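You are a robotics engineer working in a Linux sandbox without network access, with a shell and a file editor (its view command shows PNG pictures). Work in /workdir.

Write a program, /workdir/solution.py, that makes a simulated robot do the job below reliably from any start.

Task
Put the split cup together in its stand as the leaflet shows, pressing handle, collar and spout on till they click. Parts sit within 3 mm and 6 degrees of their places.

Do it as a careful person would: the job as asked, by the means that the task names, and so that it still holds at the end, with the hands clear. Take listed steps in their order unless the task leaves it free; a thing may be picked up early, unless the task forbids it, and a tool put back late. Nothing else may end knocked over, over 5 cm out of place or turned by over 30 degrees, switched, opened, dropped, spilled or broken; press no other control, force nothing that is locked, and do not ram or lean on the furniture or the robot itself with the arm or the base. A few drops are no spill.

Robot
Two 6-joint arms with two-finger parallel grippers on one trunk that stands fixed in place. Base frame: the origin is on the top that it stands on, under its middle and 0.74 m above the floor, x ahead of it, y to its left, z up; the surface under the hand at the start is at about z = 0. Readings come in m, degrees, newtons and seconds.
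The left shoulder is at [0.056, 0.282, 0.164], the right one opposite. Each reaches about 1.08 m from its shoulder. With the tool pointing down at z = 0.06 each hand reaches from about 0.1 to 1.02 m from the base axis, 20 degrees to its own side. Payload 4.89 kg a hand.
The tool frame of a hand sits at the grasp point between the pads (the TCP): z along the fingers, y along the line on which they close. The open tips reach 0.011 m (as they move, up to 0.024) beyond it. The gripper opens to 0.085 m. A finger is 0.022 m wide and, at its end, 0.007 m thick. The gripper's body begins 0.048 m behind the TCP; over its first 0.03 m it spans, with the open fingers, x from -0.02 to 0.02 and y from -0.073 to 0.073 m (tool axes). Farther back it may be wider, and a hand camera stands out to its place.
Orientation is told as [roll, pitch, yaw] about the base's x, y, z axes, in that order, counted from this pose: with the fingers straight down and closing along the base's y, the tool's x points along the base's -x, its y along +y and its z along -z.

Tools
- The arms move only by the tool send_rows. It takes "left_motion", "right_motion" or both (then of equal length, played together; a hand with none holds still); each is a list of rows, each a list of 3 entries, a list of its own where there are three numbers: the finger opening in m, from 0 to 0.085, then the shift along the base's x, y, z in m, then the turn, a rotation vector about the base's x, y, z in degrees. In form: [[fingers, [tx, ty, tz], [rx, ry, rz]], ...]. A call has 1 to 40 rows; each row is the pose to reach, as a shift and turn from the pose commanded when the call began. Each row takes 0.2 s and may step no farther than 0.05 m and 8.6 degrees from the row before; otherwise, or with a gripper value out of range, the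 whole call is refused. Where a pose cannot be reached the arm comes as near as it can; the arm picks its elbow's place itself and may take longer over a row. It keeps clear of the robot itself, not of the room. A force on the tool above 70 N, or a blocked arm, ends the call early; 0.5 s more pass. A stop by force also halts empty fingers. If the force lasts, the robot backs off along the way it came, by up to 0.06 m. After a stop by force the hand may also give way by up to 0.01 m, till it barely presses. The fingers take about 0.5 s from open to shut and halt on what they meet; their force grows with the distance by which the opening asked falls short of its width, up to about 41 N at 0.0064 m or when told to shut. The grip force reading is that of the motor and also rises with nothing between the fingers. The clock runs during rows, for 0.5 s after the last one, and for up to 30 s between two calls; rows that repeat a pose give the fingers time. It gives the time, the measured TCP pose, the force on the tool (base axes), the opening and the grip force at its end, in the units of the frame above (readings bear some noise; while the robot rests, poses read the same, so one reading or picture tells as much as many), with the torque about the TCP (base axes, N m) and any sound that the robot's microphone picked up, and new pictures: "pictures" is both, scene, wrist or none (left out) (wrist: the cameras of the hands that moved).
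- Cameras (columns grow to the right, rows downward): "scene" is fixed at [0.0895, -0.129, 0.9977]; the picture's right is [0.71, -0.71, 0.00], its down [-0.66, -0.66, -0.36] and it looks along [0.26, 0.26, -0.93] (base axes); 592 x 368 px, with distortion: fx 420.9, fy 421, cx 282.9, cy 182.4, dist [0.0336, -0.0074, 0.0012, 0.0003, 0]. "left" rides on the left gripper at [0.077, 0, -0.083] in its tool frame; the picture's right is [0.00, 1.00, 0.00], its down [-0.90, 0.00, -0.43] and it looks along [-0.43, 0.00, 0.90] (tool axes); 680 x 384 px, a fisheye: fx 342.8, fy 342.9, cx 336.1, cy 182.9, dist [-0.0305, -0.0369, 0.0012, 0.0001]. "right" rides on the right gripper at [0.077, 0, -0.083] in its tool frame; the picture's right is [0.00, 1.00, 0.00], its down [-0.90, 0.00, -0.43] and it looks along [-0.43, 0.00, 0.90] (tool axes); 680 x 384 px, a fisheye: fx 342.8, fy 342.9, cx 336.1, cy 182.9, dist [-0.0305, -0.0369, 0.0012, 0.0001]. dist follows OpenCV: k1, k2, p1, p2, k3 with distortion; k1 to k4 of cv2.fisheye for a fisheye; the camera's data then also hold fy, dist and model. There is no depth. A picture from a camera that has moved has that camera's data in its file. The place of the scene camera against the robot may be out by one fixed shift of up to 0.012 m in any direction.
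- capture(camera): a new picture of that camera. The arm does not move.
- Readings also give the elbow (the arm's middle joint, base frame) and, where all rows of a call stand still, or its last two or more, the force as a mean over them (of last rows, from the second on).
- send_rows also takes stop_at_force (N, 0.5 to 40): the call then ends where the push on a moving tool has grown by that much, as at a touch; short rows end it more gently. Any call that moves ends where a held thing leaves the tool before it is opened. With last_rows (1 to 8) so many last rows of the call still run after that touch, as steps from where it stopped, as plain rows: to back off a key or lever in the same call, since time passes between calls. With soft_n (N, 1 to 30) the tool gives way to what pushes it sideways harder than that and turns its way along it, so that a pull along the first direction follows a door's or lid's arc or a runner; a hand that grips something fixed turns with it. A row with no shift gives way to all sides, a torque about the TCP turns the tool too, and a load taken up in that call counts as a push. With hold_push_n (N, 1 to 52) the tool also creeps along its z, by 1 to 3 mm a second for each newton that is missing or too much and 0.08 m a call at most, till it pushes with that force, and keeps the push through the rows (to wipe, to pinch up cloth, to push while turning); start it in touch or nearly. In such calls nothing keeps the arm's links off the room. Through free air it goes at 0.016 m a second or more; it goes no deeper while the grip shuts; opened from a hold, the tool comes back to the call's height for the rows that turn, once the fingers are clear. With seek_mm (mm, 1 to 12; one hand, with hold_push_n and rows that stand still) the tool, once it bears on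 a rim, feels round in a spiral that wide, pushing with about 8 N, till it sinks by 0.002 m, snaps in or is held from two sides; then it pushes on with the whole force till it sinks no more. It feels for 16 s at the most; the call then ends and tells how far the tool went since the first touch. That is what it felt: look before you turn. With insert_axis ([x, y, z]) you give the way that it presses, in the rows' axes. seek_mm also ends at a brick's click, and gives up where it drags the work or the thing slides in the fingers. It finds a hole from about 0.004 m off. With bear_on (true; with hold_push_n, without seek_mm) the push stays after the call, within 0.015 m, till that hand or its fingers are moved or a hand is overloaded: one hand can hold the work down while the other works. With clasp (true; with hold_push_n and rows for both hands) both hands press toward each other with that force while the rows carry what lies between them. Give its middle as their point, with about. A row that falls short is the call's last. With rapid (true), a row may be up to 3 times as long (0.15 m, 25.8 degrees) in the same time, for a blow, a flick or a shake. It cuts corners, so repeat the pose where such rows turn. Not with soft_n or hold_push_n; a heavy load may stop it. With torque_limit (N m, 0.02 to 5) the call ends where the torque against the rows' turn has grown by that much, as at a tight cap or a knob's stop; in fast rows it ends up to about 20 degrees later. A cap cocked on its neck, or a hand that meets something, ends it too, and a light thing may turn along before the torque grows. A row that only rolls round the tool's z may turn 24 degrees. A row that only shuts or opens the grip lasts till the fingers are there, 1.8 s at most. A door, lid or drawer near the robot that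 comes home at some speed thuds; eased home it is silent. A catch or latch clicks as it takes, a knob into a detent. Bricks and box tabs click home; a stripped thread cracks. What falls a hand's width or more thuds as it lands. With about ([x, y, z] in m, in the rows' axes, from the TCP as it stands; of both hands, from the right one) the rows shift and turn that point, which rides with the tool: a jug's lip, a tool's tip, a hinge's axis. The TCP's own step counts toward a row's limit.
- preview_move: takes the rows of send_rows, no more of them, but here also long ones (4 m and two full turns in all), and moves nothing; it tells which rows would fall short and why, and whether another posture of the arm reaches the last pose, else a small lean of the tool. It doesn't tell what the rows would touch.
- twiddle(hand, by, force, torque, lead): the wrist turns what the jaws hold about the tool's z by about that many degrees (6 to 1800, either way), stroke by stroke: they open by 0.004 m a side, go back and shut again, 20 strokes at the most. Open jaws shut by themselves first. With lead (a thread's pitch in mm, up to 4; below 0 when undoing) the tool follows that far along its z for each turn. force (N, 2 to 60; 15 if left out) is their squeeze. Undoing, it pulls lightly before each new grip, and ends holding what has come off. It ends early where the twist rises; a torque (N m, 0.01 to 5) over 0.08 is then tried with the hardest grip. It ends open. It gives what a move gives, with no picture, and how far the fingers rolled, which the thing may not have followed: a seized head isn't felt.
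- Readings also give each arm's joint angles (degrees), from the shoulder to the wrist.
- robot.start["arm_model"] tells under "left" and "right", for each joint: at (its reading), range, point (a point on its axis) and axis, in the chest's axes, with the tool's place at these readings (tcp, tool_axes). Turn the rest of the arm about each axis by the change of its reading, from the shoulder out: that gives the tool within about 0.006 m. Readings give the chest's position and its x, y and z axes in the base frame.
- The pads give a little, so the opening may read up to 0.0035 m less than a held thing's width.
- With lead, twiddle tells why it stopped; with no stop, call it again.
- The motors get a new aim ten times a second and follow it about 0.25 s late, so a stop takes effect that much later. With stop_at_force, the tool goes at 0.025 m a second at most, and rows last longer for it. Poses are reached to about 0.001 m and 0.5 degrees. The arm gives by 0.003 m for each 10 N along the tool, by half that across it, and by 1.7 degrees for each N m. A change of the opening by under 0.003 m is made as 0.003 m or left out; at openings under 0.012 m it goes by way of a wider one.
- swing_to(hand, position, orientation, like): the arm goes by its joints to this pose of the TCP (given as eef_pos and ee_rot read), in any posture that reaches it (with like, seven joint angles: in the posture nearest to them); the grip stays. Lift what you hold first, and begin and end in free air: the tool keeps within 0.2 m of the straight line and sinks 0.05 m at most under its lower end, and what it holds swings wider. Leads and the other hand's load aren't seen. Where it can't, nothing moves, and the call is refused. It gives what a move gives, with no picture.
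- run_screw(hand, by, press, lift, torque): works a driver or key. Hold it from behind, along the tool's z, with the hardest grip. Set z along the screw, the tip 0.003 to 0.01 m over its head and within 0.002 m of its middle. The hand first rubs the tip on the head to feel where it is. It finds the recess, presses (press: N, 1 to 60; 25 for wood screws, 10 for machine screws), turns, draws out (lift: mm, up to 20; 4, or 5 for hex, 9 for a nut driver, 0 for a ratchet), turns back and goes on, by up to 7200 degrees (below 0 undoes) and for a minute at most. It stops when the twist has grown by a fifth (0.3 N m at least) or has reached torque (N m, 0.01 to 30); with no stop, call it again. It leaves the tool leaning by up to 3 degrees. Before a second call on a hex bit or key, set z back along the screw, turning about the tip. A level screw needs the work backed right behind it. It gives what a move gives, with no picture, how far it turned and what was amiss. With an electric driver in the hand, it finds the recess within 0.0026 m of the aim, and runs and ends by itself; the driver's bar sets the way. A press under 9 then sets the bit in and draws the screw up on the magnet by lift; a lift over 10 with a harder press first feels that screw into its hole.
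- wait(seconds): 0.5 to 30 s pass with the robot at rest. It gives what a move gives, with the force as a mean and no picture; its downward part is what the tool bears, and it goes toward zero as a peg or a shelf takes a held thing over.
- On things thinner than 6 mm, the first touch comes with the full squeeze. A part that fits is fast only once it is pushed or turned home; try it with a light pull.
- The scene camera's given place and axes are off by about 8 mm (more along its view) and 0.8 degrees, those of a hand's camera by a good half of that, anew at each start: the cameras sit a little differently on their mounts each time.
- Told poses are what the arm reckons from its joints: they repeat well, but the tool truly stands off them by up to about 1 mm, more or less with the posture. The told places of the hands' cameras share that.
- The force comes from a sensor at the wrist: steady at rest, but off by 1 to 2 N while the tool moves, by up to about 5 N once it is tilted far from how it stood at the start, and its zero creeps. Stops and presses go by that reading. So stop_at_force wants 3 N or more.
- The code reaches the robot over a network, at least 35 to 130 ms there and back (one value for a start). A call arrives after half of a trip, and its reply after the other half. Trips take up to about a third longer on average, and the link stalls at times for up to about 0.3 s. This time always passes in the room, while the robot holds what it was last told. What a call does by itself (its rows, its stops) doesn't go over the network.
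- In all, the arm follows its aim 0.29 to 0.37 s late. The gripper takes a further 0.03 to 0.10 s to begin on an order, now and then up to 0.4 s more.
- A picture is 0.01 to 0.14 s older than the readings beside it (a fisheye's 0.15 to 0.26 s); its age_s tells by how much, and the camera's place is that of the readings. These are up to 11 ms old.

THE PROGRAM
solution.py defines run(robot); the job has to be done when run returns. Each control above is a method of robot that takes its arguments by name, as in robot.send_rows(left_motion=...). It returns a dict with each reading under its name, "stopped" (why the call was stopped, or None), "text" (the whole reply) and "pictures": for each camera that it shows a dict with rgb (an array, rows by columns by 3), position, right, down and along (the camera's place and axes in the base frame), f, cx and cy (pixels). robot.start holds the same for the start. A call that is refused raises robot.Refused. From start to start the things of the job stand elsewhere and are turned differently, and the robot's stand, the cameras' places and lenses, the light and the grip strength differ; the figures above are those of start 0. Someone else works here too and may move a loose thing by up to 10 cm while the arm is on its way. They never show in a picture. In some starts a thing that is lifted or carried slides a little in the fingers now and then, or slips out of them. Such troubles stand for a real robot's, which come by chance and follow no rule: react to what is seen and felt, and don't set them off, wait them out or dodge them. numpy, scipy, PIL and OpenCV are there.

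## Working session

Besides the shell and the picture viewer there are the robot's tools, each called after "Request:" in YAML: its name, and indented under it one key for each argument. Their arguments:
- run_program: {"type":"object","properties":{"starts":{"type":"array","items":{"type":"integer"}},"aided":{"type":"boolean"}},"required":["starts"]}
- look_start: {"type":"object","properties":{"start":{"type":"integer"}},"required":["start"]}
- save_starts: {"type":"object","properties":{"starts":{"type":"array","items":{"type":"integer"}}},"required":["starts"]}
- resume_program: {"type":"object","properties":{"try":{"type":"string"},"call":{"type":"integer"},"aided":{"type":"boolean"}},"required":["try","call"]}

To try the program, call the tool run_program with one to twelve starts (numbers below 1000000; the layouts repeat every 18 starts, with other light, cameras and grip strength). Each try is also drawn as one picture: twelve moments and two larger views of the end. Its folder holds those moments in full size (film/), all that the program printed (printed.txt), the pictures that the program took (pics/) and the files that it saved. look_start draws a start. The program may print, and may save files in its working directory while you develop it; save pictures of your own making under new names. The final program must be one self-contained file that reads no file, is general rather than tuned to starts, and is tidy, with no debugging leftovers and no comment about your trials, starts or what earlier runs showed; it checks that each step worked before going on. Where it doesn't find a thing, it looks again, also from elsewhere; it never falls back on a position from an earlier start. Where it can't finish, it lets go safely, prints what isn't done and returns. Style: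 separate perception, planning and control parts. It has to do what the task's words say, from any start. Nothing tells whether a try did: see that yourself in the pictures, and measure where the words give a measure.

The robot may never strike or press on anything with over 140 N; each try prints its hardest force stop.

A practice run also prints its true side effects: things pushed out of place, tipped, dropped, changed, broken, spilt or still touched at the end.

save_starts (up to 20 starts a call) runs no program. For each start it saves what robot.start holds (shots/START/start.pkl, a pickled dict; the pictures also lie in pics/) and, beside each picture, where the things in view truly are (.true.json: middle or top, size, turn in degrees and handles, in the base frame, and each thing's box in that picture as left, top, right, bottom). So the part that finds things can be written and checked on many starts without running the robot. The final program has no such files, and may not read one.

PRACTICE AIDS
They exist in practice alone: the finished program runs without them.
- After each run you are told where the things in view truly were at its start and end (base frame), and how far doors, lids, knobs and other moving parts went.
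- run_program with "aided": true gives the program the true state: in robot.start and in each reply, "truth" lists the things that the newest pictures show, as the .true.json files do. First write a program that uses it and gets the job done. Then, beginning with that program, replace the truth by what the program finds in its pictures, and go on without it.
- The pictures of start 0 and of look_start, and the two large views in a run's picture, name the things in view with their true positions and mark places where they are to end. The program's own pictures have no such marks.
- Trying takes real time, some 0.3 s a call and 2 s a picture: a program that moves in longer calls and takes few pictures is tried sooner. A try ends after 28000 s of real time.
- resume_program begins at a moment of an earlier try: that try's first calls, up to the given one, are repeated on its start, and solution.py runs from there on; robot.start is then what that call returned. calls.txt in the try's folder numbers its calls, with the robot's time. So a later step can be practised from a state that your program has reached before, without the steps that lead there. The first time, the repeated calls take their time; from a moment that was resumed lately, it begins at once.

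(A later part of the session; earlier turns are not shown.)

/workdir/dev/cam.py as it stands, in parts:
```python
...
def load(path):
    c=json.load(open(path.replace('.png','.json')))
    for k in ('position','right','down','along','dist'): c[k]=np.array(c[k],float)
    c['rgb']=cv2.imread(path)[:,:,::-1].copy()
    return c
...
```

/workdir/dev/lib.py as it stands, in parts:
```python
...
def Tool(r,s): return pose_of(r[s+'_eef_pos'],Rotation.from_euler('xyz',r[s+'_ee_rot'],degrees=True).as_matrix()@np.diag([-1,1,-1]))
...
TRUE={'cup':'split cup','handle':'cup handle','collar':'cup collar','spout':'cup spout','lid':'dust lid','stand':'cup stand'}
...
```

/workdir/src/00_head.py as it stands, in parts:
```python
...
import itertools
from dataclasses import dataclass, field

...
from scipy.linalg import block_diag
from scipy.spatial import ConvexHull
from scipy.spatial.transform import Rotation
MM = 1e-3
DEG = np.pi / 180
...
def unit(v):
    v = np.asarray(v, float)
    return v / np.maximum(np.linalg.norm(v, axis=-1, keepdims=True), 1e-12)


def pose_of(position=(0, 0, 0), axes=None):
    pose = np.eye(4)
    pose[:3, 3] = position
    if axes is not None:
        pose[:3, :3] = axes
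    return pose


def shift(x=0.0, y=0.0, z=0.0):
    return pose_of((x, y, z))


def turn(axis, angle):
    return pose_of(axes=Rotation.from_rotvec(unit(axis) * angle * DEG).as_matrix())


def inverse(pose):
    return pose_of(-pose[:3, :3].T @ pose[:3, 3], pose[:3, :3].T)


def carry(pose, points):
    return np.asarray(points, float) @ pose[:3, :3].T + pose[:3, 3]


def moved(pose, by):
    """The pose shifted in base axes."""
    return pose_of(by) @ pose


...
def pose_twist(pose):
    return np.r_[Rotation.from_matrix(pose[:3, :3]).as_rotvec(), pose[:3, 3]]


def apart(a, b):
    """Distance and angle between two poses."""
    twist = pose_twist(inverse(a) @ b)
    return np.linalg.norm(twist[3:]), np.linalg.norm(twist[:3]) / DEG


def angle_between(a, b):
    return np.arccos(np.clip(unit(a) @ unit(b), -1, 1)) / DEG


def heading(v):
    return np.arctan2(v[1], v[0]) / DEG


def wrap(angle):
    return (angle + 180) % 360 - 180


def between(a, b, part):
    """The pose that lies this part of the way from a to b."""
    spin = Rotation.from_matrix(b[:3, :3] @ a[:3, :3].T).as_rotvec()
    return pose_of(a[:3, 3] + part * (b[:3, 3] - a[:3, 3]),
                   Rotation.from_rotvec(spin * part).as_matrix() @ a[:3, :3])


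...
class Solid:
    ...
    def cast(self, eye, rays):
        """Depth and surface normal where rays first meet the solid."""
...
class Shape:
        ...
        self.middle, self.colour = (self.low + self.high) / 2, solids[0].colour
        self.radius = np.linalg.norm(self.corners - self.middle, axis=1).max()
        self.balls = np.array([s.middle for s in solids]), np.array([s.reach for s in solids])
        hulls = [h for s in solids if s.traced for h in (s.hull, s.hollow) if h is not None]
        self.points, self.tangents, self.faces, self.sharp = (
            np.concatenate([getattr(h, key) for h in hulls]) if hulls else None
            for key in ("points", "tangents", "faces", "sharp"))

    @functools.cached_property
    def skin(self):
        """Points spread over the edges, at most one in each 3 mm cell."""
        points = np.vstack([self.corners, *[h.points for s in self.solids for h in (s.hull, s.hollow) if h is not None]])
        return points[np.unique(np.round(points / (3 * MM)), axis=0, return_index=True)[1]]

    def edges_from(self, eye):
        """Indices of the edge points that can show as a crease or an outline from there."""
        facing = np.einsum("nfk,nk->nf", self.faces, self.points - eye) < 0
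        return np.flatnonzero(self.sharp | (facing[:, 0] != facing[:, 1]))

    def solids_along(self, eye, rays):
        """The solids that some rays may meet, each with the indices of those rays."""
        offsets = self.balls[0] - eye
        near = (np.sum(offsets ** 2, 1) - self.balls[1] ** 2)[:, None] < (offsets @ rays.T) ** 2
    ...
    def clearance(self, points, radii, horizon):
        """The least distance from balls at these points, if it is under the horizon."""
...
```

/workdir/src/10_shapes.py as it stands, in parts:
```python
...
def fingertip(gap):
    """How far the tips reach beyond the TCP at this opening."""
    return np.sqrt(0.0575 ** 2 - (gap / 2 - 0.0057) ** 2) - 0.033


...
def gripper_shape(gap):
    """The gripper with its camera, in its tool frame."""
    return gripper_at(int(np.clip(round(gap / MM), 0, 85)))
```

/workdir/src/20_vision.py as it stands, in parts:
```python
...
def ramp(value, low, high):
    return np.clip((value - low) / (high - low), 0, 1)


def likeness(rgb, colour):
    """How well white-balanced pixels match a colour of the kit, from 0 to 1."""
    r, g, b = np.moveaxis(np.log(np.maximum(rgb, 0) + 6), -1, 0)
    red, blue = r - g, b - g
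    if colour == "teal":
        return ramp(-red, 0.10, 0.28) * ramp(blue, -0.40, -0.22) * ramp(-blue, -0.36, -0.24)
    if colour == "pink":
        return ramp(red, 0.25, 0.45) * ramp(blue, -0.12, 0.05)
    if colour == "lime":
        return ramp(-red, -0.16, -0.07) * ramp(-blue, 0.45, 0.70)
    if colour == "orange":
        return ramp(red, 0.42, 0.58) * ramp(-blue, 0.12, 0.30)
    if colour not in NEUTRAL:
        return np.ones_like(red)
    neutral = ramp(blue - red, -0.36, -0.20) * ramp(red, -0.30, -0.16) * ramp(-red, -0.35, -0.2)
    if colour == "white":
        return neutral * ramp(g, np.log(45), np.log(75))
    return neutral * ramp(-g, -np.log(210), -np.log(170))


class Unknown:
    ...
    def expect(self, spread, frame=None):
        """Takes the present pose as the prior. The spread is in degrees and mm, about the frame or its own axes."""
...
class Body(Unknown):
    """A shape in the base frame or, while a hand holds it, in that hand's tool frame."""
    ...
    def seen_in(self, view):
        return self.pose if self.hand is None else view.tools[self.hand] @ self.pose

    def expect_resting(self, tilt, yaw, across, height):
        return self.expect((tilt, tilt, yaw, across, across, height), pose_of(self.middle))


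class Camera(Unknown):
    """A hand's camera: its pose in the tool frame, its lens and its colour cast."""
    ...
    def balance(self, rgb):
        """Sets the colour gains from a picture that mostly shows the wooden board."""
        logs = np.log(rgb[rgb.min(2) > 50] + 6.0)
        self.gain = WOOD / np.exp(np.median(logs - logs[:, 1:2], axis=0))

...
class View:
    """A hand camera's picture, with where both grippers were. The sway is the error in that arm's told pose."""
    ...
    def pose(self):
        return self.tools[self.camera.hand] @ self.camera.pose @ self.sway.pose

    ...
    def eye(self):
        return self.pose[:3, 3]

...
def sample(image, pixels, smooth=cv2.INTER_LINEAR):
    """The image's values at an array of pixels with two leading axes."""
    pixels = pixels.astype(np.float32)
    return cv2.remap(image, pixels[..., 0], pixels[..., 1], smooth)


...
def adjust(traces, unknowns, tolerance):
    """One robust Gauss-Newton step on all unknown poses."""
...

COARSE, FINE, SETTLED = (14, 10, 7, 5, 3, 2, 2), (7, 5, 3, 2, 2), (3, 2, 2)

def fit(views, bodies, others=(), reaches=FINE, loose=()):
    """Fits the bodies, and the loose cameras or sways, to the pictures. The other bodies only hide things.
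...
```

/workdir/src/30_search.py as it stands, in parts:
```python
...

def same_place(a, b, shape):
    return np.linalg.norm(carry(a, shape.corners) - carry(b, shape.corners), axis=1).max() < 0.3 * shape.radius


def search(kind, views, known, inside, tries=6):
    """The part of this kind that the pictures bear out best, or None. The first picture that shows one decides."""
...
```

View /workdir/dev/sheet.png

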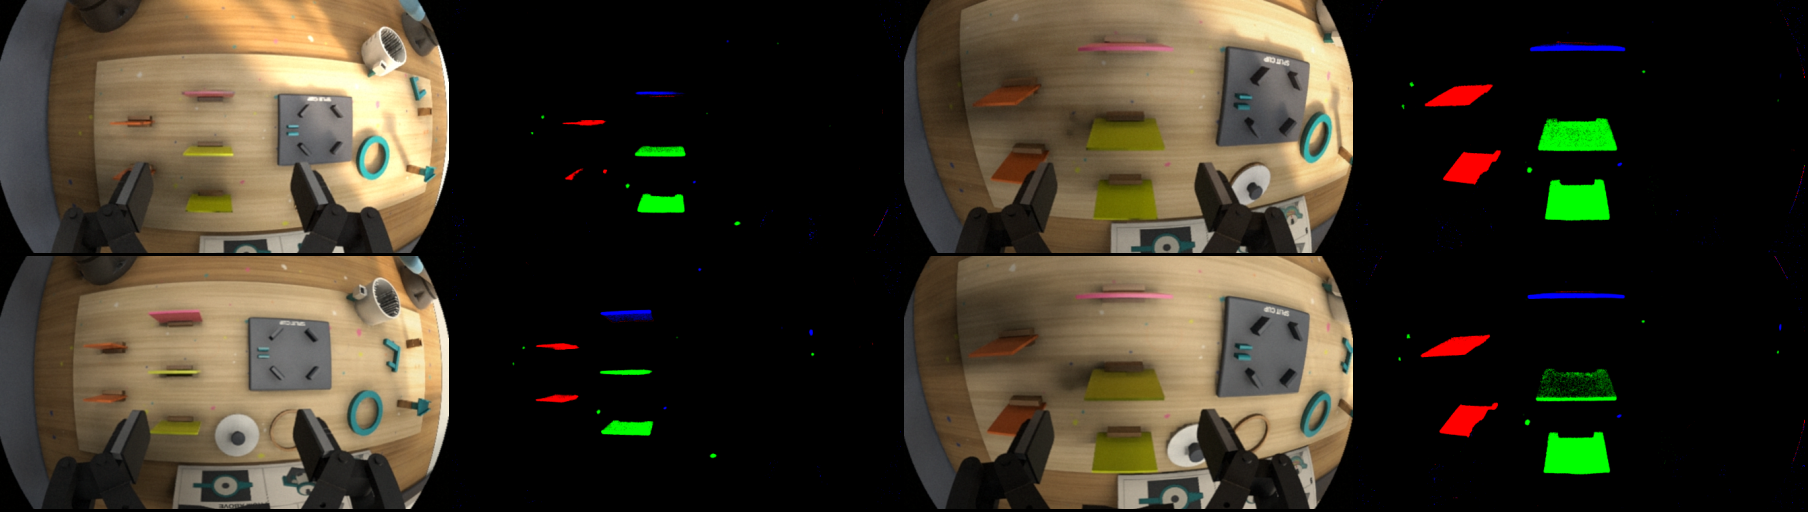

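```bash
cd /workdir; python3 - <<'E'
s=open('/workdir/src/20_vision.py').read()
s=s.replace("ramp(red, 0.25, 0.45) * ramp(blue, -0.12, 0.05)","ramp(red, 0.25, 0.45) * ramp(blue + 0.35 * red, -0.05, 0.12)")
s=s.replace("ramp(-red, -0.16, -0.07) * ramp(-blue, 0.45, 0.70)","ramp(-blue - 2.2 * np.abs(red), 0.2, 0.45)")
s=s.replace("ramp(red, 0.42, 0.58) * ramp(-blue, 0.12, 0.30)","ramp(red, 0.48, 0.62) * ramp(-blue, 0.2, 0.4)")
open('/workdir/src/20_vision.py','w').write(s)
s=open('/workdir/src/30_search.py').read()
s+='''

def calibrate(views, stand, inside):
    """Fits the stand and the cameras' mounts to pictures from several sides. Returns the views that took part."""
    cameras = list({id(view.camera): view.camera for view in views}.values())
    traces = []
    for view in views:
        alone = search("stand", [view], [], inside, tries=3)
        if alone is not None and np.all(np.array(apart(alone.pose, stand.pose)) < (0.04, 10)):
            traces += [replace(edges, body=stand) for edges in fit([view], [alone], reaches=(2,))]
    stand.pose = pose_of([*stand.pose[:2, 3], BOARD_THICKNESS + STAND_HEIGHT]) @ turn(Z, heading(stand.pose[:3, 0]))
    stand.expect_resting(0.1, 5, 20, 0.5)
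    for camera in cameras:
        camera.expect((0.4, 0.4, 0.4, 3, 3, 3))
    for tolerance in (40, 20, 10, 5, 3):
        adjust(traces, [stand, *cameras], tolerance)
    used = [edges.view for edges in traces]
    fit(used, [stand], reaches=SETTLED, loose=cameras + [view.sway.expect(SWAY) for view in used])
    return used
'''
open('/workdir/src/30_search.py','w').write(s)
s=open('/workdir/src/20_vision.py').read()
s=s.replace("COARSE, FINE, SETTLED =","SWAY = (0.06, 0.06, 0.06, 0.4, 0.4, 0.4)\nCOARSE, FINE, SETTLED =")
open('/workdir/src/20_vision.py','w').write(s)
s=open('/workdir/src/00_head.py').read()
s=s.replace("import dataclass, field","import dataclass, replace")
open('/workdir/src/00_head.py','w').write(s)
E
cat > src/50_arm.py <<'E'


# ======================================================================================
# Planning, part 1: the arms' kinematics and bulk
# ======================================================================================

HANDS = ("left", "right")
OTHER = {"left": "right", "right": "left"}
WIDE = 0.085


class Arm:
    """One arm, built from the model that the robot tells. Its links are chains of balls."""

    def __init__(self, model, chest):
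        self.real = [k for k, axis in enumerate(model["axis"]) if np.any(axis)]
        self.at = np.array(model["at"])[self.real]
        self.low, self.high = np.array(model["range"])[self.real].T + [[5], [-5]]
        self.points = carry(chest, np.array(model["point"])[self.real])
        self.axes = unit(np.array(model["axis"])[self.real]) @ chest[:3, :3].T
        self.tool_at = chest @ pose_of(model["tcp"], Rotation.from_matrix(np.transpose(model["tool_axes"])).as_matrix())
        self.screws = np.zeros((6, 4, 4))
        self.screws[:, :3, :3] = np.cross(self.axes[:, None], np.eye(3)).transpose(0, 2, 1)
        self.screws[:, :3, 3] = -np.cross(self.axes, self.points)
        self.link, self.centres, self.radii = self.bulk()

    def bulk(self):
        base, shoulder, elbow, wrist, roll, _ = self.points
        out, pitch, hand = unit(shoulder - base), unit(roll - wrist), self.tool_at[:3, 2]
        cross = roll + self.axes[4] * (self.axes[4] @ (self.tool_at[:3, 3] - roll))
        upper_end = elbow + out * (out @ (shoulder - elbow))
        chains = [
            (0, base - 0.13 * Z, base, 0.078), (1, base, base + 0.17 * out, 0.08), (1, shoulder, upper_end, 0.05),
            (1, elbow, upper_end + 0.02 * out, 0.068), (2, elbow, wrist, 0.045), (2, wrist - 0.035 * pitch, wrist, 0.048),
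            (3, wrist, roll, 0.045), (3, roll - 0.3 * (cross - roll), roll, 0.048), (4, roll, cross, 0.045),
            (4, cross - 0.03 * hand, cross, 0.048), (5, cross, cross + 0.08 * hand, 0.043)]
        balls = [(link, centre, radius) for link, start, end, radius in chains
                 for centre in np.linspace(start, end, int(np.linalg.norm(end - start) / (0.6 * radius)) + 2)]
        hand_balls = [((0, 0, -0.125), 0.048), ((0.08, 0, -0.1), 0.028), ((-0.04, 0, -0.1), 0.03),
                      *[((0, side * y, z), radius) for side in (-1, 1)
                        for y, z, radius in ((0.045, -0.07, 0.04), (0.04, -0.03, 0.035), (0.025, 0.005, 0.03))]]
        balls += [(6, carry(self.tool_at, centre), radius) for centre, radius in hand_balls]
        return (np.array(column) for column in zip(*balls))

    def frames(self, joints):
        """How each link has moved from the posture in which the model was told."""
        angles = ((joints - self.at) * DEG)[:, None, None]
        steps = np.eye(4) + np.sin(angles) * self.screws + (1 - np.cos(angles)) * (self.screws @ self.screws)
        return np.array(list(itertools.accumulate(steps, np.matmul)))

    def tool(self, joints):
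        return self.frames(joints)[5] @ self.tool_at

    def balls(self, joints):
        frames = self.frames(joints)[np.minimum(self.link, 5)]
        return np.einsum("nij,nj->ni", frames[:, :3, :3], self.centres) + frames[:, :3, 3]

    def first_guess(self, pose):
        """The starting posture, swung toward the pose and with the hand rolled as it asks."""
        joints = self.at.copy()
        here, there = (carry(p, -0.24 * Z) - self.points[0] for p in (self.tool_at, pose))
        aside = (self.points[4] - self.points[0]) @ self.axes[1]
        slant = [np.arcsin(np.clip(aside / np.hypot(*v[:2]), -1, 1)) / DEG for v in (here, there)]
        joints[0] += wrap(heading(there) - slant[1] - heading(here) + slant[0]) * self.axes[0, 2]
        axes = self.tool(joints)[:3, :3].T @ pose[:3, :3]
        roll = np.arctan2(axes[1, 0] - axes[0, 1], axes[0, 0] + axes[1, 1]) / DEG
        joints[5] += roll * np.sign(self.axes[5] @ self.tool_at[:3, 2])
        return joints

    def solve(self, pose, near=None):
        """Joint angles that reach the pose, continuing from near if given; None if there are none."""
        joints = self.first_guess(pose) if near is None else near.copy()
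        for _ in range(25):
            frames = self.frames(joints)
            tool = frames[5] @ self.tool_at
            error = np.r_[pose[:3, 3] - tool[:3, 3], 0.15 * np.cross(tool[:3, :3].T, pose[:3, :3].T).sum(0)]
            if np.linalg.norm(error) < 0.05 * MM:
                if near is None:
                    joints[5] = wrap(joints[5])
                return joints if np.all((joints > self.low) & (joints < self.high)) and 15 < joints[4] < 165 else None
            axes = np.einsum("nij,nj->ni", frames[:, :3, :3], self.axes)
            points = np.einsum("nij,nj->ni", frames[:, :3, :3], self.points) + frames[:, :3, 3]
            jacobian = np.hstack([np.cross(axes, tool[:3, 3] - points), 0.3 * axes]).T
            step = jacobian.T @ np.linalg.solve(jacobian @ jacobian.T + 1e-4 * np.eye(6), error) / DEG
            joints += step * min(1, 25 / np.abs(step).max())
        return None

    def folds_into_itself(self, centres):
        inner, outer = self.link <= 1, self.link >= 3
        gaps = cdist(centres[inner], centres[outer]) - self.radii[inner, None] - self.radii[outer]
        forearm, hand = self.link == 2, self.link == 6
        return gaps.min() < 0 or (cdist(centres[forearm], centres[hand]) - self.radii[forearm, None] - self.radii[hand]).min() < 0
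E
sed -i 's/^from scipy.spatial import ConvexHull$/from scipy.spatial import ConvexHull\nfrom scipy.spatial.distance import cdist/' src/00_head.py
cat > src/70_control.py <<'E'


# ======================================================================================
# Control: turning poses into rows, and reading the robot
# ======================================================================================

class Mishap(Exception):
    """A step went wrong in a way that a new look and a new plan may mend."""


class Driver:
    """Sends the moves. Rows are reckoned from the measured pose, so errors don't add up."""
    STEP, TURN = 35 * MM, 6.5

    def __init__(self, robot):
        self.robot, self.reading = robot, robot.start
        self.opening = {hand: min(self.gap(hand), WIDE) for hand in HANDS}
        chest = pose_of(robot.start["chest position"], np.transpose(robot.start["chest axes"]))
        self.arms = {hand: Arm(robot.start["arm_model"][hand], chest) for hand in HANDS}

    def tool(self, hand):
        axes = Rotation.from_euler("xyz", self.reading[hand + "_ee_rot"], degrees=True).as_matrix()
        return pose_of(self.reading[hand + "_eef_pos"], axes * [-1, 1, -1])

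    def joints(self, hand):
        return np.array(self.reading[hand + "_joint angles"])[self.arms[hand].real]

    def gap(self, hand):
        return self.reading[hand + "_finger_gap"]

    def send(self, hand, poses, **options):
        """One call with a row for each pose. Returns why it was stopped, or None."""
        start = self.tool(hand)
        rows = [[self.opening[hand], (pose[:3, 3] - start[:3, 3]).tolist(),
                 Rotation.from_matrix(pose[:3, :3] @ start[:3, :3].T).as_rotvec(degrees=True).tolist()] for pose in poses]
        self.reading = self.robot.send_rows(**{hand + "_motion": rows}, **options)
        return self.reading["stopped"]

    def rows_along(self, hand, path, step):
        """Poses for the rows of a move along the path, which starts and ends gently."""
        path = [self.tool(hand), *path]
        lengths = np.cumsum([0] + [max(np.divide(apart(a, b), (step, self.TURN))) + 1e-6 for a, b in zip(path, path[1:])])
        count = int(lengths[-1]) + 3
        speeds = np.minimum(np.minimum(np.arange(1, count + 1), np.arange(count, 0, -1)), 2.5)
        speeds = np.r_[speeds[:count // 2], np.full(max(0, int(np.ceil(lengths[-1] - speeds.sum() / 2.5))), 2.5),
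                       speeds[count // 2:]]
        marks = np.interp(np.cumsum(speeds) * lengths[-1] / speeds.sum(), lengths, np.arange(len(path)))
        return [between(path[int(m)], path[min(int(m) + 1, len(path) - 1)], m % 1) for m in marks]

    def follow(self, hand, path, step=STEP, **options):
        """Moves along the path in as few calls as the limits allow. Returns why it was stopped, or None."""
        rows = self.rows_along(hand, path, step)
        while rows:
            start = self.tool(hand)
            count = len(list(itertools.takewhile(lambda pose: apart(start, pose)[1] < 120, rows[:38])))
            stopped = self.send(hand, rows[:count] + 2 * [rows[count - 1]], **options)
            if stopped:
                return stopped
            distance, angle = apart(self.tool(hand), rows[count - 1])
            if distance > 10 * MM or angle > 4:
                return "the arm fell short"
            rows = rows[count:]
        return None

    def move(self, hand, path, step=STEP):
        stopped = self.follow(hand, path, step)
        if stopped:
            raise Mishap(stopped)

    def settle_at(self, hand, pose):
        """Goes to a pose close by and trims what the arm falls short of it."""
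        for _ in range(3):
            distance, angle = apart(self.tool(hand), pose)
            if distance < 0.25 * MM and angle < 0.15:
                return
            self.move(hand, [pose], 10 * MM)

    def feel(self, hand, pose, force, step=5 * MM):
        """Goes slowly toward the pose. Returns whether it met something first."""
        stopped = self.follow(hand, [pose], step, stop_at_force=force)
        if stopped and not any(word in stopped for word in ("force", "touch", "blocked")):
            raise Mishap(stopped)
        return bool(stopped)

    def fingers(self, hand, opening):
        self.opening[hand] = float(opening)
        self.send(hand, 3 * [self.tool(hand)])

    def push(self, hand, force, direction, rows=15):
        """Presses in that direction with the force. Returns whether something clicked."""
        self.send(hand, rows * [self.tool(hand)], hold_push_n=force)
        return self.clicked()

    def clicked(self):
        return "click" in self.reading["text"].lower()

    def pictures(self, hands):
        """Lets the arms come to rest, then takes these hands' pictures."""
        self.reading = self.robot.wait(seconds=0.5)
        return [np.asarray(self.robot.capture(camera=hand)["pictures"][hand]["rgb"]) for hand in hands]
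E
cat > dev/t2.py <<'E'
exec(open('/workdir/dev/lib.py').read())
import time
log=dict(pickle.load(open('runs/005_start19/log.pkl','rb')))
class R: start=log['start']
D=Driver(R)
for k,r in log.items():
    for h in HANDS:
        a=D.arms[h]; q=np.array(r[h+'_joint angles'])[a.real]; t0=time.time(); s=a.solve(Tool(r,h)); print(k,h,None if s is None else np.abs(s-q).max().round(2),'%.1fms'%((time.time()-t0)*1e3),a.folds_into_itself(a.balls(q)),len(a.link))
rng=np.random.default_rng(0)
for h in HANDS:
    a=D.arms[h]; n=ok=0
    while n<400:
        q=rng.uniform([-20,-40,30,20,25,-168],[110,70,158,200,155,168]); T=a.tool(q)
        if T[2,2]>-0.45 or not 0<T[2,3]<0.45 or a.folds_into_itself(a.balls(q)): continue
        n+=1; s=a.solve(T); good=s is not None and np.abs(s-q).max()<1; ok+=good
        if not good and n-ok<5: print(q.round(),None if s is None else s.round(),T[:3,3])
    print(h,ok,n)
E
python3 dev/t2.py
```

```text
start left 0.09 0.9ms False 80
start right 0.05 0.5ms False 80
over1 left 0.07 0.7ms False 80
over1 right 0.04 0.4ms False 80
cup left 0.07 0.7ms False 80
cup right 0.05 0.4ms False 80
handle left 0.06 0.9ms False 80
handle right 0.06 0.4ms False 80
stand left 0.05 0.7ms False 80
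stand right 0.04 0.4ms False 80
lid left 0.08 0.7ms False 80
lid right 0.05 0.4ms False 80
over2 left 0.03 0.7ms False 80
over2 right 0.07 0.7ms False 80
div left 0.01 0.7ms False 80
div right 0.08 0.7ms False 80
left 400 400
right 400 400
```

```bash
cd /workdir; cat > src/40_scene.py <<'E'


# ======================================================================================
# Perception, part 3: what is known of the scene
# ======================================================================================

KIT = ("cup", "collar", "handle", "spout", "lid", "long divider", "medium divider", "medium divider",
       "short divider", "short divider")


class Scene:
    """The stand and what is fixed with it, the loose parts, the fitted ones and the one in a hand."""

    def __init__(self):
        self.stand, self.held = None, None
        self.fixtures, self.loose, self.fitted = [], [], []

    def bodies(self, without=None):
        return [body for body in (*self.fixtures, *self.loose, *self.fitted) if body is not without]

    def in_sight(self, without=None):
        """All that can hide something in a picture."""
        return [body for body in (*self.bodies(), self.held) if body not in (None, without) and body.kind != "room"]

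    def inside(self, points):
        """Whether points lie over the part of the table where the kit can be."""
        if self.stand is None:
            return (points[..., 0] > 0.05) & (points[..., 0] < 0.65) & (np.abs(points[..., 1]) < 0.6)
        local = carry(inverse(self.stand.pose), points)
        return (np.abs(local[..., 0] - 0.03) < 0.58) & (local[..., 1] > -0.4) & (local[..., 1] < 0.21)

    def anchor(self, stand):
        self.stand = stand.expect(None)
        self.fixtures = [stand, Body("board", stand.pose), Body("room", stand.pose)]

    def missing(self):
        known = Counter(body.kind for body in (*self.loose, *self.fitted, self.held) if body)
        return list((Counter(KIT) - known).elements())

    def find_missing(self, views):
        for kind in self.missing():
            part = search(kind, views, self.in_sight(), self.inside)
            if part is not None:
                part.views = [view for view in views if shows(view, part, self.in_sight(part))]
                self.loose.append(part)

    def track(self, part, view):
        """Brings a loose part up to date from a new picture. Forgets it if the picture doesn't bear it out."""
        others = self.in_sight(part)
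        trial = Body(part.kind, part.pose).expect_resting(1.5, 2, 2.5, 1)
        fit([view], [trial], others, FINE)
        if trial.support < 0.5 or not shows(view, trial, others):
            self.loose.remove(part)
            return False
        earlier = [old for old in part.views[-3:] if shows(old, trial, others)]
        part.pose, part.views = trial.pose, earlier + [view]
        fit(part.views, [part.expect_resting(2, 3, 3, 1.5)], others, FINE, [old.sway.expect(SWAY) for old in earlier])
        return True

    def take(self, part, hand, grasp):
        self.loose.remove(part)
        self.held = Body(part.kind, inverse(grasp.pose), hand)

    def gauge_held(self, views, mate=None):
        """Measures the held part, and the part that it goes into, against the stand. Returns whether it was seen."""
        held = self.held.expect((1.5, 4, 1.5, 3, 1, 3), shift(z=15 * MM))
        bodies = [held, self.stand] + ([mate.expect_resting(0.3, 1, 0.7, 0.4)] if mate not in (None, self.stand) else [])
        others = [body for body in self.in_sight() if body not in bodies]
        sways = [view.sway.expect(2 * np.array(SWAY)) for view in views] if mate else []
        fit(views, bodies, others, COARSE, sways)
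        return held.support > 0.45 and held.evidence > 15

    def gauge_placed(self, part, views):
        """Measures a part that has been let go near its place. Returns whether it was seen there."""
        others = [body for body in self.in_sight(part) if body is not self.stand]
        fit(views, [part.expect_resting(2, 2, 2, 4), self.stand], others, COARSE,
            [view.sway.expect(2 * np.array(SWAY)) for view in views])
        return part.support > 0.45 and part.evidence > 15
E
python3 - <<'E'
s=open('/workdir/src/30_search.py').read()
s=s.replace('''def same_place(a, b, shape):''','''def shows(view, body, others):
    """Whether the picture has the body's colour where the body would be seen."""
    points = carry(body.seen_in(view), body.shape.flesh)
    pixels = view.pixels(points)
    _, _, colour, owner = view.cast(unit(points - view.eye), [body, *others, *view.grippers])
    seen = (owner == 0) & (colour == body.shape.colour) & (sample(view.lit, pixels[None], cv2.INTER_NEAREST)[0] > 0)
    return seen.sum() >= 8 and likeness(sample(view.rgb, pixels[seen][None]), body.shape.colour).mean() > 0.6


def same_place(a, b, shape):''')
open('/workdir/src/30_search.py','w').write(s)
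s=open('/workdir/src/00_head.py').read()
s=s.replace('''    def edges_from(self, eye):''','''    @functools.cached_property
    def flesh(self):
        """Points spread through the solids."""
        points = np.random.default_rng(0).uniform(self.low, self.high, (4000, 3))
        return points[np.min([solid.distance(points) for solid in self.solids], axis=0) < -0.7 * MM][:200]

    def edges_from(self, eye):''')
s=s.replace("from dataclasses import","from collections import Counter\nfrom dataclasses import")
open('/workdir/src/00_head.py','w').write(s)
E
cat > src/55_grasps.py <<'E'


# ======================================================================================
# Planning, part 2: the leaflet's steps, and the ways to hold and press each part
# ======================================================================================

@dataclass
class Step:
    kind: str
    seats: list             # where the part may end, in the stand's frame for the cup and else in the cup's
    entry: float            # the height over its seat at which it first meets what takes it
    let_go: float = 0.0     # the height from which it slides home by itself
    clicks: bool = False


def groove(kind, offset):
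    return Step(kind, [shift(0, offset * MM, 3 * MM) @ turn(Z, yaw) for yaw in (0, 180)], 77 * MM, 20 * MM)


def any_yaw(height):
    return [shift(z=height * MM) @ turn(Z, yaw) for yaw in range(0, 360, 30)]


LEAFLET = [
    Step("cup", [np.eye(4)], 20 * MM),
    groove("long divider", 0),
    groove("medium divider", 13), groove("medium divider", -13),
    groove("short divider", 26), groove("short divider", -26),
    Step("handle", [shift(56 * MM, 0, 36 * MM)], 24 * MM, clicks=True),
    Step("collar", any_yaw(72), 8 * MM, clicks=True),
    Step("spout", [shift(-56 * MM, 0, 36 * MM)], 24 * MM, clicks=True),
    Step("lid", any_yaw(81), 7 * MM),
]


@dataclass(eq=False)
class Grasp:
    pose: np.ndarray        # the tool in the part's frame
    width: float
    opening: float
    cost: float = 0.0


def pinches(point, across, approach, width, depth, leans=(0,), cost=0.0, spare=9):
    """Grasps at a point, in mm, with the tips this far beyond it; the camera is on either side."""
    grasps = []
    for lean, side in itertools.product(leans, (1, -1)):
        along, closing = turn(across, lean)[:3, :3] @ unit(approach), side * unit(across)
        origin = np.array(point) * MM + along * (depth * MM - fingertip(width * MM))
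        pose = pose_of(origin, np.column_stack([np.cross(closing, along), closing, along]))
        grasps.append(Grasp(pose, width * MM, (width + spare) * MM, cost + abs(lean) / 60))
    return grasps


def radial(angle):
    return turn(Z, angle)[:3, 0]


def side_pinches(point, across, upright, width, reach, angles, cost=0.0):
    """Grasps on a limb from all round, as deep as they can be while the limb lies on its far side."""
    grasps = []
    for angle, side in itertools.product(angles, (1, -1)):
        approach = turn(across, side * angle)[:3, :3] @ -np.asarray(upright, float)
        sideways = unit(approach - (approach @ upright) * upright)
        tip = point + sideways * (reach - 11 * abs(np.cos(angle * DEG)))
        grasps += pinches(tip, across, approach, width, 0, cost=cost)
    return grasps


def grasps_of(kind):
    leans = (0, -15, 15, -30, 30)
    if kind == "cup":
        return [g for side in (1, -1) for g in pinches((0, side * 40.9, 70), Y, -Z, 4.7, 10, leans)]
    if kind == "handle":
        return [*[g for z in (0, -6, -12) for g in side_pinches(np.array([44.45, 0, z]), X, Z, 14.5, 6.7,
                                                                range(30, 151, 15), abs(z) / 40)],
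                *[g for x in (21, 15, 27) for g in side_pinches(np.array([x, 0, 29]), Z, X, 10, 6.7,
                                                                range(45, 136, 15), abs(x - 21) / 40)]]
    if kind == "collar":
        return [g for angle in range(0, 360, 30)
                for g in pinches(40.35 * radial(angle) + 12 * Z, radial(angle), -Z, 14.9, 3.5, leans[:3])]
    if kind == "spout":
        return [g for side in (1, -1) for g in pinches((2, side * 14.8, 62.5), (-0.203, side * 0.979, 0), -Z, 3, 4)]
    if kind == "lid":
        return [g for angle in range(0, 180, 30) for g in pinches((0, 0, 28), radial(angle), -Z, 23.4, 10, leans, spare=14)]
    return pinches((0, 0, 67), Y, -Z, 3, 8, leans)


def clear_of_part(kind, grasp):
    gripper = gripper_shape(grasp.opening)
    return SHAPES[kind].clearance(carry(grasp.pose, gripper.skin), np.zeros(len(gripper.skin)), 2 * MM) > 1.5 * MM


@functools.lru_cache(maxsize=None)
def usable_grasps(kind):
    return [grasp for grasp in grasps_of(kind) if clear_of_part(kind, grasp)]


# Where the fingertips bear on each part that has to click.
PRESSES = {
    "handle": pinches((3.5, 0, 34), Y, -Z, 0, 0, spare=0),
    "collar": [g for angle in range(0, 180, 30) for g in pinches((0, 0, 16), radial(angle), -Z, 72, 0, spare=0)],
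    "spout": pinches((4, 0, 67.5), Y, -Z, 21, 0, spare=0),
}
E
cat > src/60_planner.py <<'E'


# ======================================================================================
# Planning, part 3: postures, routes, transfers and viewpoints that keep clear of things
# ======================================================================================

STANDOFF, LIFT, CRUISE = 50 * MM, 45 * MM, 0.13


def backed_off(tool, distance=STANDOFF):
    return tool @ shift(z=-distance)


def raised(pose, height):
    return moved(pose, height * Z)


def lean_of(tool):
    return angle_between(tool[:3, 2], -Z)


def camera_pose(target, azimuth, slant, distance, offset=0):
    """A camera that sees the target along a line this far from the vertical, offset degrees toward the fingers."""
    level = turn(Z, azimuth)
    sight = (level @ turn(Y, -slant))[:3, :3] @ -Z
    axes = (level @ turn(Y, offset - slant))[:3, :3] @ np.column_stack([Y, X, -Z])
    return pose_of(target - distance * sight, axes)


@dataclass
class Transfer:
    hand: str
    grasp: Grasp
    target: np.ndarray
    final: bool


class Planner:
    def __init__(self, driver, scene, cameras):
        self.driver, self.scene, self.cameras, self.arms = driver, scene, cameras, driver.arms

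    def hand_clearance(self, tool, gap, bodies, load=None, horizon=15 * MM):
        """How far the gripper and its load are from the bodies, if that is under the horizon."""
        pieces = [(gripper_shape(gap), tool)] + ([(load.shape, tool @ load.pose)] if load else [])
        least = horizon
        for (shape, pose), body in itertools.product(pieces, bodies):
            if body.shape.clearance(carry(inverse(body.pose) @ pose, [shape.middle]), np.array([shape.radius]),
                                    horizon) < horizon:
                least = body.shape.clearance(carry(inverse(body.pose) @ pose, shape.skin), np.zeros(len(shape.skin)), least)
        return least

    def arm_is_clear(self, hand, joints, bodies, others=()):
        """Whether the links keep off the bodies, each other, and the other arm in each of these postures."""
        arm, other = self.arms[hand], self.arms[OTHER[hand]]
        centres = arm.balls(joints)
        links = (arm.link > 0) & (arm.link < 6)
        return (not arm.folds_into_itself(centres)
                and all(body.shape.clearance(carry(inverse(body.pose), centres[links]), arm.radii[links], MM) > 0
                        for body in bodies)
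                and all((cdist(centres, other.balls(posture)) - arm.radii[:, None] - other.radii).min() > 12 * MM
                        for posture in others))

    def posture(self, hand, tool, gap, bodies, margin, load=None, others=(), near=None):
        """Joint angles that put the tool there with the margin all round, or None."""
        joints = self.arms[hand].solve(tool, near)
        if (joints is None or not self.arm_is_clear(hand, joints, bodies, others)
                or self.hand_clearance(tool, gap, bodies, load, 2 * margin) < margin):
            return None
        return joints

    def can_grasp(self, hand, grasp, pose, bodies, lift=LIFT):
        """Whether the hand can come to this grasp of a part so placed, and raise it or lower it there."""
        tool = pose @ grasp.pose
        joints = self.posture(hand, tool, grasp.opening, bodies, 1.5 * MM) if lean_of(tool) < 65 else None
        return joints is not None and all(
            self.posture(hand, there, grasp.opening, bodies, 1.5 * MM, near=joints) is not None
            for there in (backed_off(tool), backed_off(tool, STANDOFF / 3), raised(tool, lift), raised(tool, lift / 3)))

    def awkwardness(self, hand, tool):
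        """A cost for a leaning tool, a long reach and a wrist that is rolled far round."""
        to_base = (self.arms[hand].points[0] - tool[:3, 3]) * [1, 1, 0]
        return (lean_of(tool) / 45) ** 2 + 3 * np.linalg.norm(to_base) + (angle_between(tool[:3, 0], to_base) / 180) ** 2

    def transfer(self, part, targets, lift, spurned):
        """The next move toward one of the targets: straight there, or to a place where the part can be gripped anew."""
        bodies = self.scene.bodies(part)
        pairs = [(hand, grasp) for hand in HANDS for grasp in usable_grasps(part.kind)]

        def ranked(pose, rise, allowed):
            costed = [(grasp.cost + self.awkwardness(hand, pose @ grasp.pose), hand, grasp) for hand, grasp in allowed
                      if lean_of(pose @ grasp.pose) < 65]
            works = functools.lru_cache(maxsize=None)(lambda hand, grasp: self.can_grasp(hand, grasp, pose, bodies, rise))
            return {(hand, grasp): cost for cost, hand, grasp in costed}, works

        def cheapest(starts, ends):
            options = [(cost + end[pair] + apart(here, there)[1] / 120, k, pair, there, leaves, arrives)
                       for here, (start, leaves) in starts for k, (there, (end, arrives)) in enumerate(ends)
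                       for pair, cost in start.items() if pair in end]
            options.sort(key=lambda option: option[:2])
            return next(((cost, pair, there) for cost, _, pair, there, leaves, arrives in options
                         if leaves(*pair) and arrives(*pair)), None)

        now = [(part.pose, ranked(part.pose, LIFT, [pair for pair in pairs if pair not in spurned]))]
        goals = [(target, ranked(target, lift, pairs)) for target in targets]
        direct = cheapest(now, goals)
        if direct:
            return Transfer(*direct[1], direct[2], True)
        for spot in self.free_spots(part):
            stops = [(pose, ranked(pose, LIFT, pairs)) for pose in self.restings(part, spot)]
            legs = [(cheapest([stop], goals), stop) for stop in stops]
            legs = [(onward, cheapest(now, [stop])) for onward, stop in legs if onward]
            legs = [(onward[0] + first[0], first) for onward, first in legs if first]
            if legs:
                _, pair, there = min(legs, key=lambda leg: leg[0])[1]
                return Transfer(*pair, there, False)
        return None

    def free_spots(self, part, most=4):
        """Spots on the bare board with room for the part, those near it and near the stand first."""
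        stand = self.scene.stand.pose
        grid = carry(stand, [(x, y, -STAND_HEIGHT) for x in np.arange(-0.36, 0.37, 0.04) for y in np.arange(-0.06, 0.13, 0.045)])
        grid = grid[np.argsort(np.linalg.norm(grid - part.middle, axis=1) + np.linalg.norm(grid - stand[:3, 3], axis=1))]
        room, spots = part.shape.radius + 30 * MM, []
        for spot in grid:
            column = spot + np.array([[0, 0, 0.012], [0, 0, 0.04]])
            ring = np.vstack([column + room * part_of * radial(angle) for angle in range(0, 360, 15)
                              for part_of in (0, 0.33, 0.66, 1)])
            if all(np.linalg.norm(spot - other) > 0.07 for other in spots) and all(
                    body.shape.clearance(carry(inverse(body.pose), ring), np.zeros(len(ring)), 0.02) > 0.01
                    for body in self.scene.bodies(part)):
                spots.append(spot)
        return spots[:most]

    def restings(self, part, spot):
        """The part's poses at rest on the board over a spot."""
        poses = [turn(Z, yaw) @ rest for rest, period in RESTS[part.kind] for yaw in range(0, period, 45)
                 if carry(rest, part.shape.corners)[:, 2].min() < BOARD_THICKNESS + MM]
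        return [moved(pose, (spot - carry(pose, part.shape.middle)) * [1, 1, 0]) for pose in poses]

    def climb(self, hand, joints, gap, load, height):
        """Postures that raise the tool till all that it carries is above the height; None if it can't."""
        arm = self.arms[hand]
        tool, path = arm.tool(joints), [joints]
        corners = np.vstack([gripper_shape(gap).corners] + ([carry(load.pose, load.shape.corners)] if load else []))
        rise = height - carry(tool, corners)[:, 2].min()
        for level in np.linspace(0, rise, int(rise / (15 * MM)) + 2)[1:] if rise > 0 else ():
            path.append(arm.solve(raised(tool, level), path[-1]))
            if path[-1] is None:
                return None
        return path

    def swing(self, hand, postures):
        """Close-set postures on straight lines in joint space through these."""
        path = []
        for a, b in zip(postures, postures[1:]):
            count = int(np.abs(b - a) @ [0.7, 0.7, 0.6, 0.3, 0.3, 0.15] / 1.5) + 1
            path += [a + (b - a) * (k + 1) / count for k in range(count)]
        return path

    def parking(self, hand):
        """A posture in front of the arm's own shoulder."""
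        arm = self.arms[hand]
        return arm.solve(pose_of((arm.points[0, 0] + 0.36, 0.68 * arm.points[0, 1], 0.27), np.diag([-1, 1, -1])))

    def route(self, hand, goal):
        """Tool poses on a clear way to the goal posture, over the top of things; None if there is none."""
        arm, start, gap = self.arms[hand], self.driver.joints(hand), self.driver.gap(hand)
        load = self.scene.held if self.scene.held and self.scene.held.hand == hand else None
        bodies, others = self.scene.bodies(), [self.driver.joints(OTHER[hand])]
        margin = min(self.hand_clearance(arm.tool(joints), gap, bodies, load) for joints in (start, goal))
        margin = min(0.7 * margin, margin - MM)
        wedged = not self.arm_is_clear(hand, start, bodies, others)
        distance, angle = apart(arm.tool(start), arm.tool(goal))
        heights = (0,) * int(distance < 0.04 and angle < 20) + (CRUISE, CRUISE + 0.04, CRUISE + 0.1)
        for via, height in itertools.product(([], [self.parking(hand)]), heights):
            up, down = (self.climb(hand, joints, gap, load, height) for joints in (start, goal))
            if up and down:
                path = up[1:] + self.swing(hand, [up[-1], *via, down[-1]]) + down[-2::-1]
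                if all(self.hand_clearance(arm.tool(joints), gap, bodies, load) >= margin
                       and (wedged and k < 5 or self.arm_is_clear(hand, joints, bodies, others))
                       for k, joints in enumerate(path)):
                    return [arm.tool(joints) for joints in path]
        return None

    def lookout(self, hand, target, azimuth, slant, distance, offset=0, others=()):
        """A clear posture for such a look at the target, or None."""
        tool = camera_pose(target, azimuth, slant, distance, offset) @ inverse(self.cameras[hand].pose)
        return self.posture(hand, tool, WIDE, self.scene.bodies(), 20 * MM, others=others)

    def watching(self, hand, tools, gap, shape, pose):
        """The posture from which the hand best sees a part that the other hand works on, at these tool poses."""
        worker = OTHER[hand]
        others = [joints for joints in (self.arms[worker].solve(tool) for tool in tools) if joints is not None]
        points, now = carry(pose, shape.flesh[:60]), self.driver.joints(hand)
        target = points.mean(0)
        first_eye = (tools[0] @ self.cameras[worker].pose)[:3, 3]
        placed = [(shape, pose), (gripper_shape(gap), tools[0]), *[(body.shape, body.pose) for body in self.scene.bodies()
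                                                                   if body.pose is not pose]]

        def worth(joints):
            camera = self.arms[hand].tool(joints) @ self.cameras[hand].pose
            eye = camera[:3, 3]
            if angle_between(camera[:3, 2], target - eye) > 20:
                return -1
            seen = np.mean(cast(eye, unit(points - eye), placed)[3] == 0)
            crossing = abs(np.sin((heading(eye - target) - heading(first_eye - target)) * DEG))
            return (seen * (0.4 + 0.6 * min(crossing, 0.8)) * (0.25 / np.linalg.norm(eye - target)) ** 0.5
                    - np.abs(joints - now).sum() / 3000)

        ahead = heading(target - self.arms[hand].points[0])
        options = [self.lookout(hand, target, ahead + swing, slant, distance, 6, others)
                   for swing in range(-100, 101, 20) for slant in (45, 60) for distance in (0.24, 0.3)]
        scored = [(worth(joints), joints) for joints in options if joints is not None]
        if self.arm_is_clear(hand, now, self.scene.bodies(), others) and self.driver.gap(hand) > 0.08:
            scored.append((worth(now) + 0.1, now))
        return max(scored, key=lambda option: option[0])[1] if scored else None
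E
cat > src/80_job.py <<'E'


# ======================================================================================
# The job
# ======================================================================================

class Job:
    def __init__(self, robot):
        self.driver, self.scene = Driver(robot), Scene()
        self.cameras = {hand: Camera(robot.start["pictures"][hand], hand, self.driver.tool(hand)) for hand in HANDS}
        self.planner = Planner(self.driver, self.scene, self.cameras)
        self.cup = None

    # ---- looking and getting about ----

    def look(self, *hands, balance=False):
        pictures = self.driver.pictures(hands)
        tools, gaps = ({hand: read(hand) for hand in HANDS} for read in (self.driver.tool, self.driver.gap))
        for hand, rgb in zip(hands, pictures) if balance else ():
            self.cameras[hand].balance(rgb)
        return [View(self.cameras[hand], rgb, tools, gaps) for hand, rgb in zip(hands, pictures)]

    def travel(self, hand, joints):
        """Takes the arm to a posture; the other arm makes way if it has to."""
        if np.abs(joints - self.driver.joints(hand)).max() < 0.3:
            return
        route = self.planner.route(hand, joints)
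        if route is None and not (self.scene.held and self.scene.held.hand != hand):
            away = self.planner.route(OTHER[hand], self.planner.parking(OTHER[hand]))
            if away:
                self.driver.move(OTHER[hand], away)
                route = self.planner.route(hand, joints)
        if route is None:
            raise Mishap(f"no clear way for the {hand} arm")
        self.driver.move(hand, route)

    def travel_to(self, hand, tool):
        joints = self.driver.arms[hand].solve(tool)
        if joints is None:
            raise Mishap(f"out of the {hand} arm's reach")
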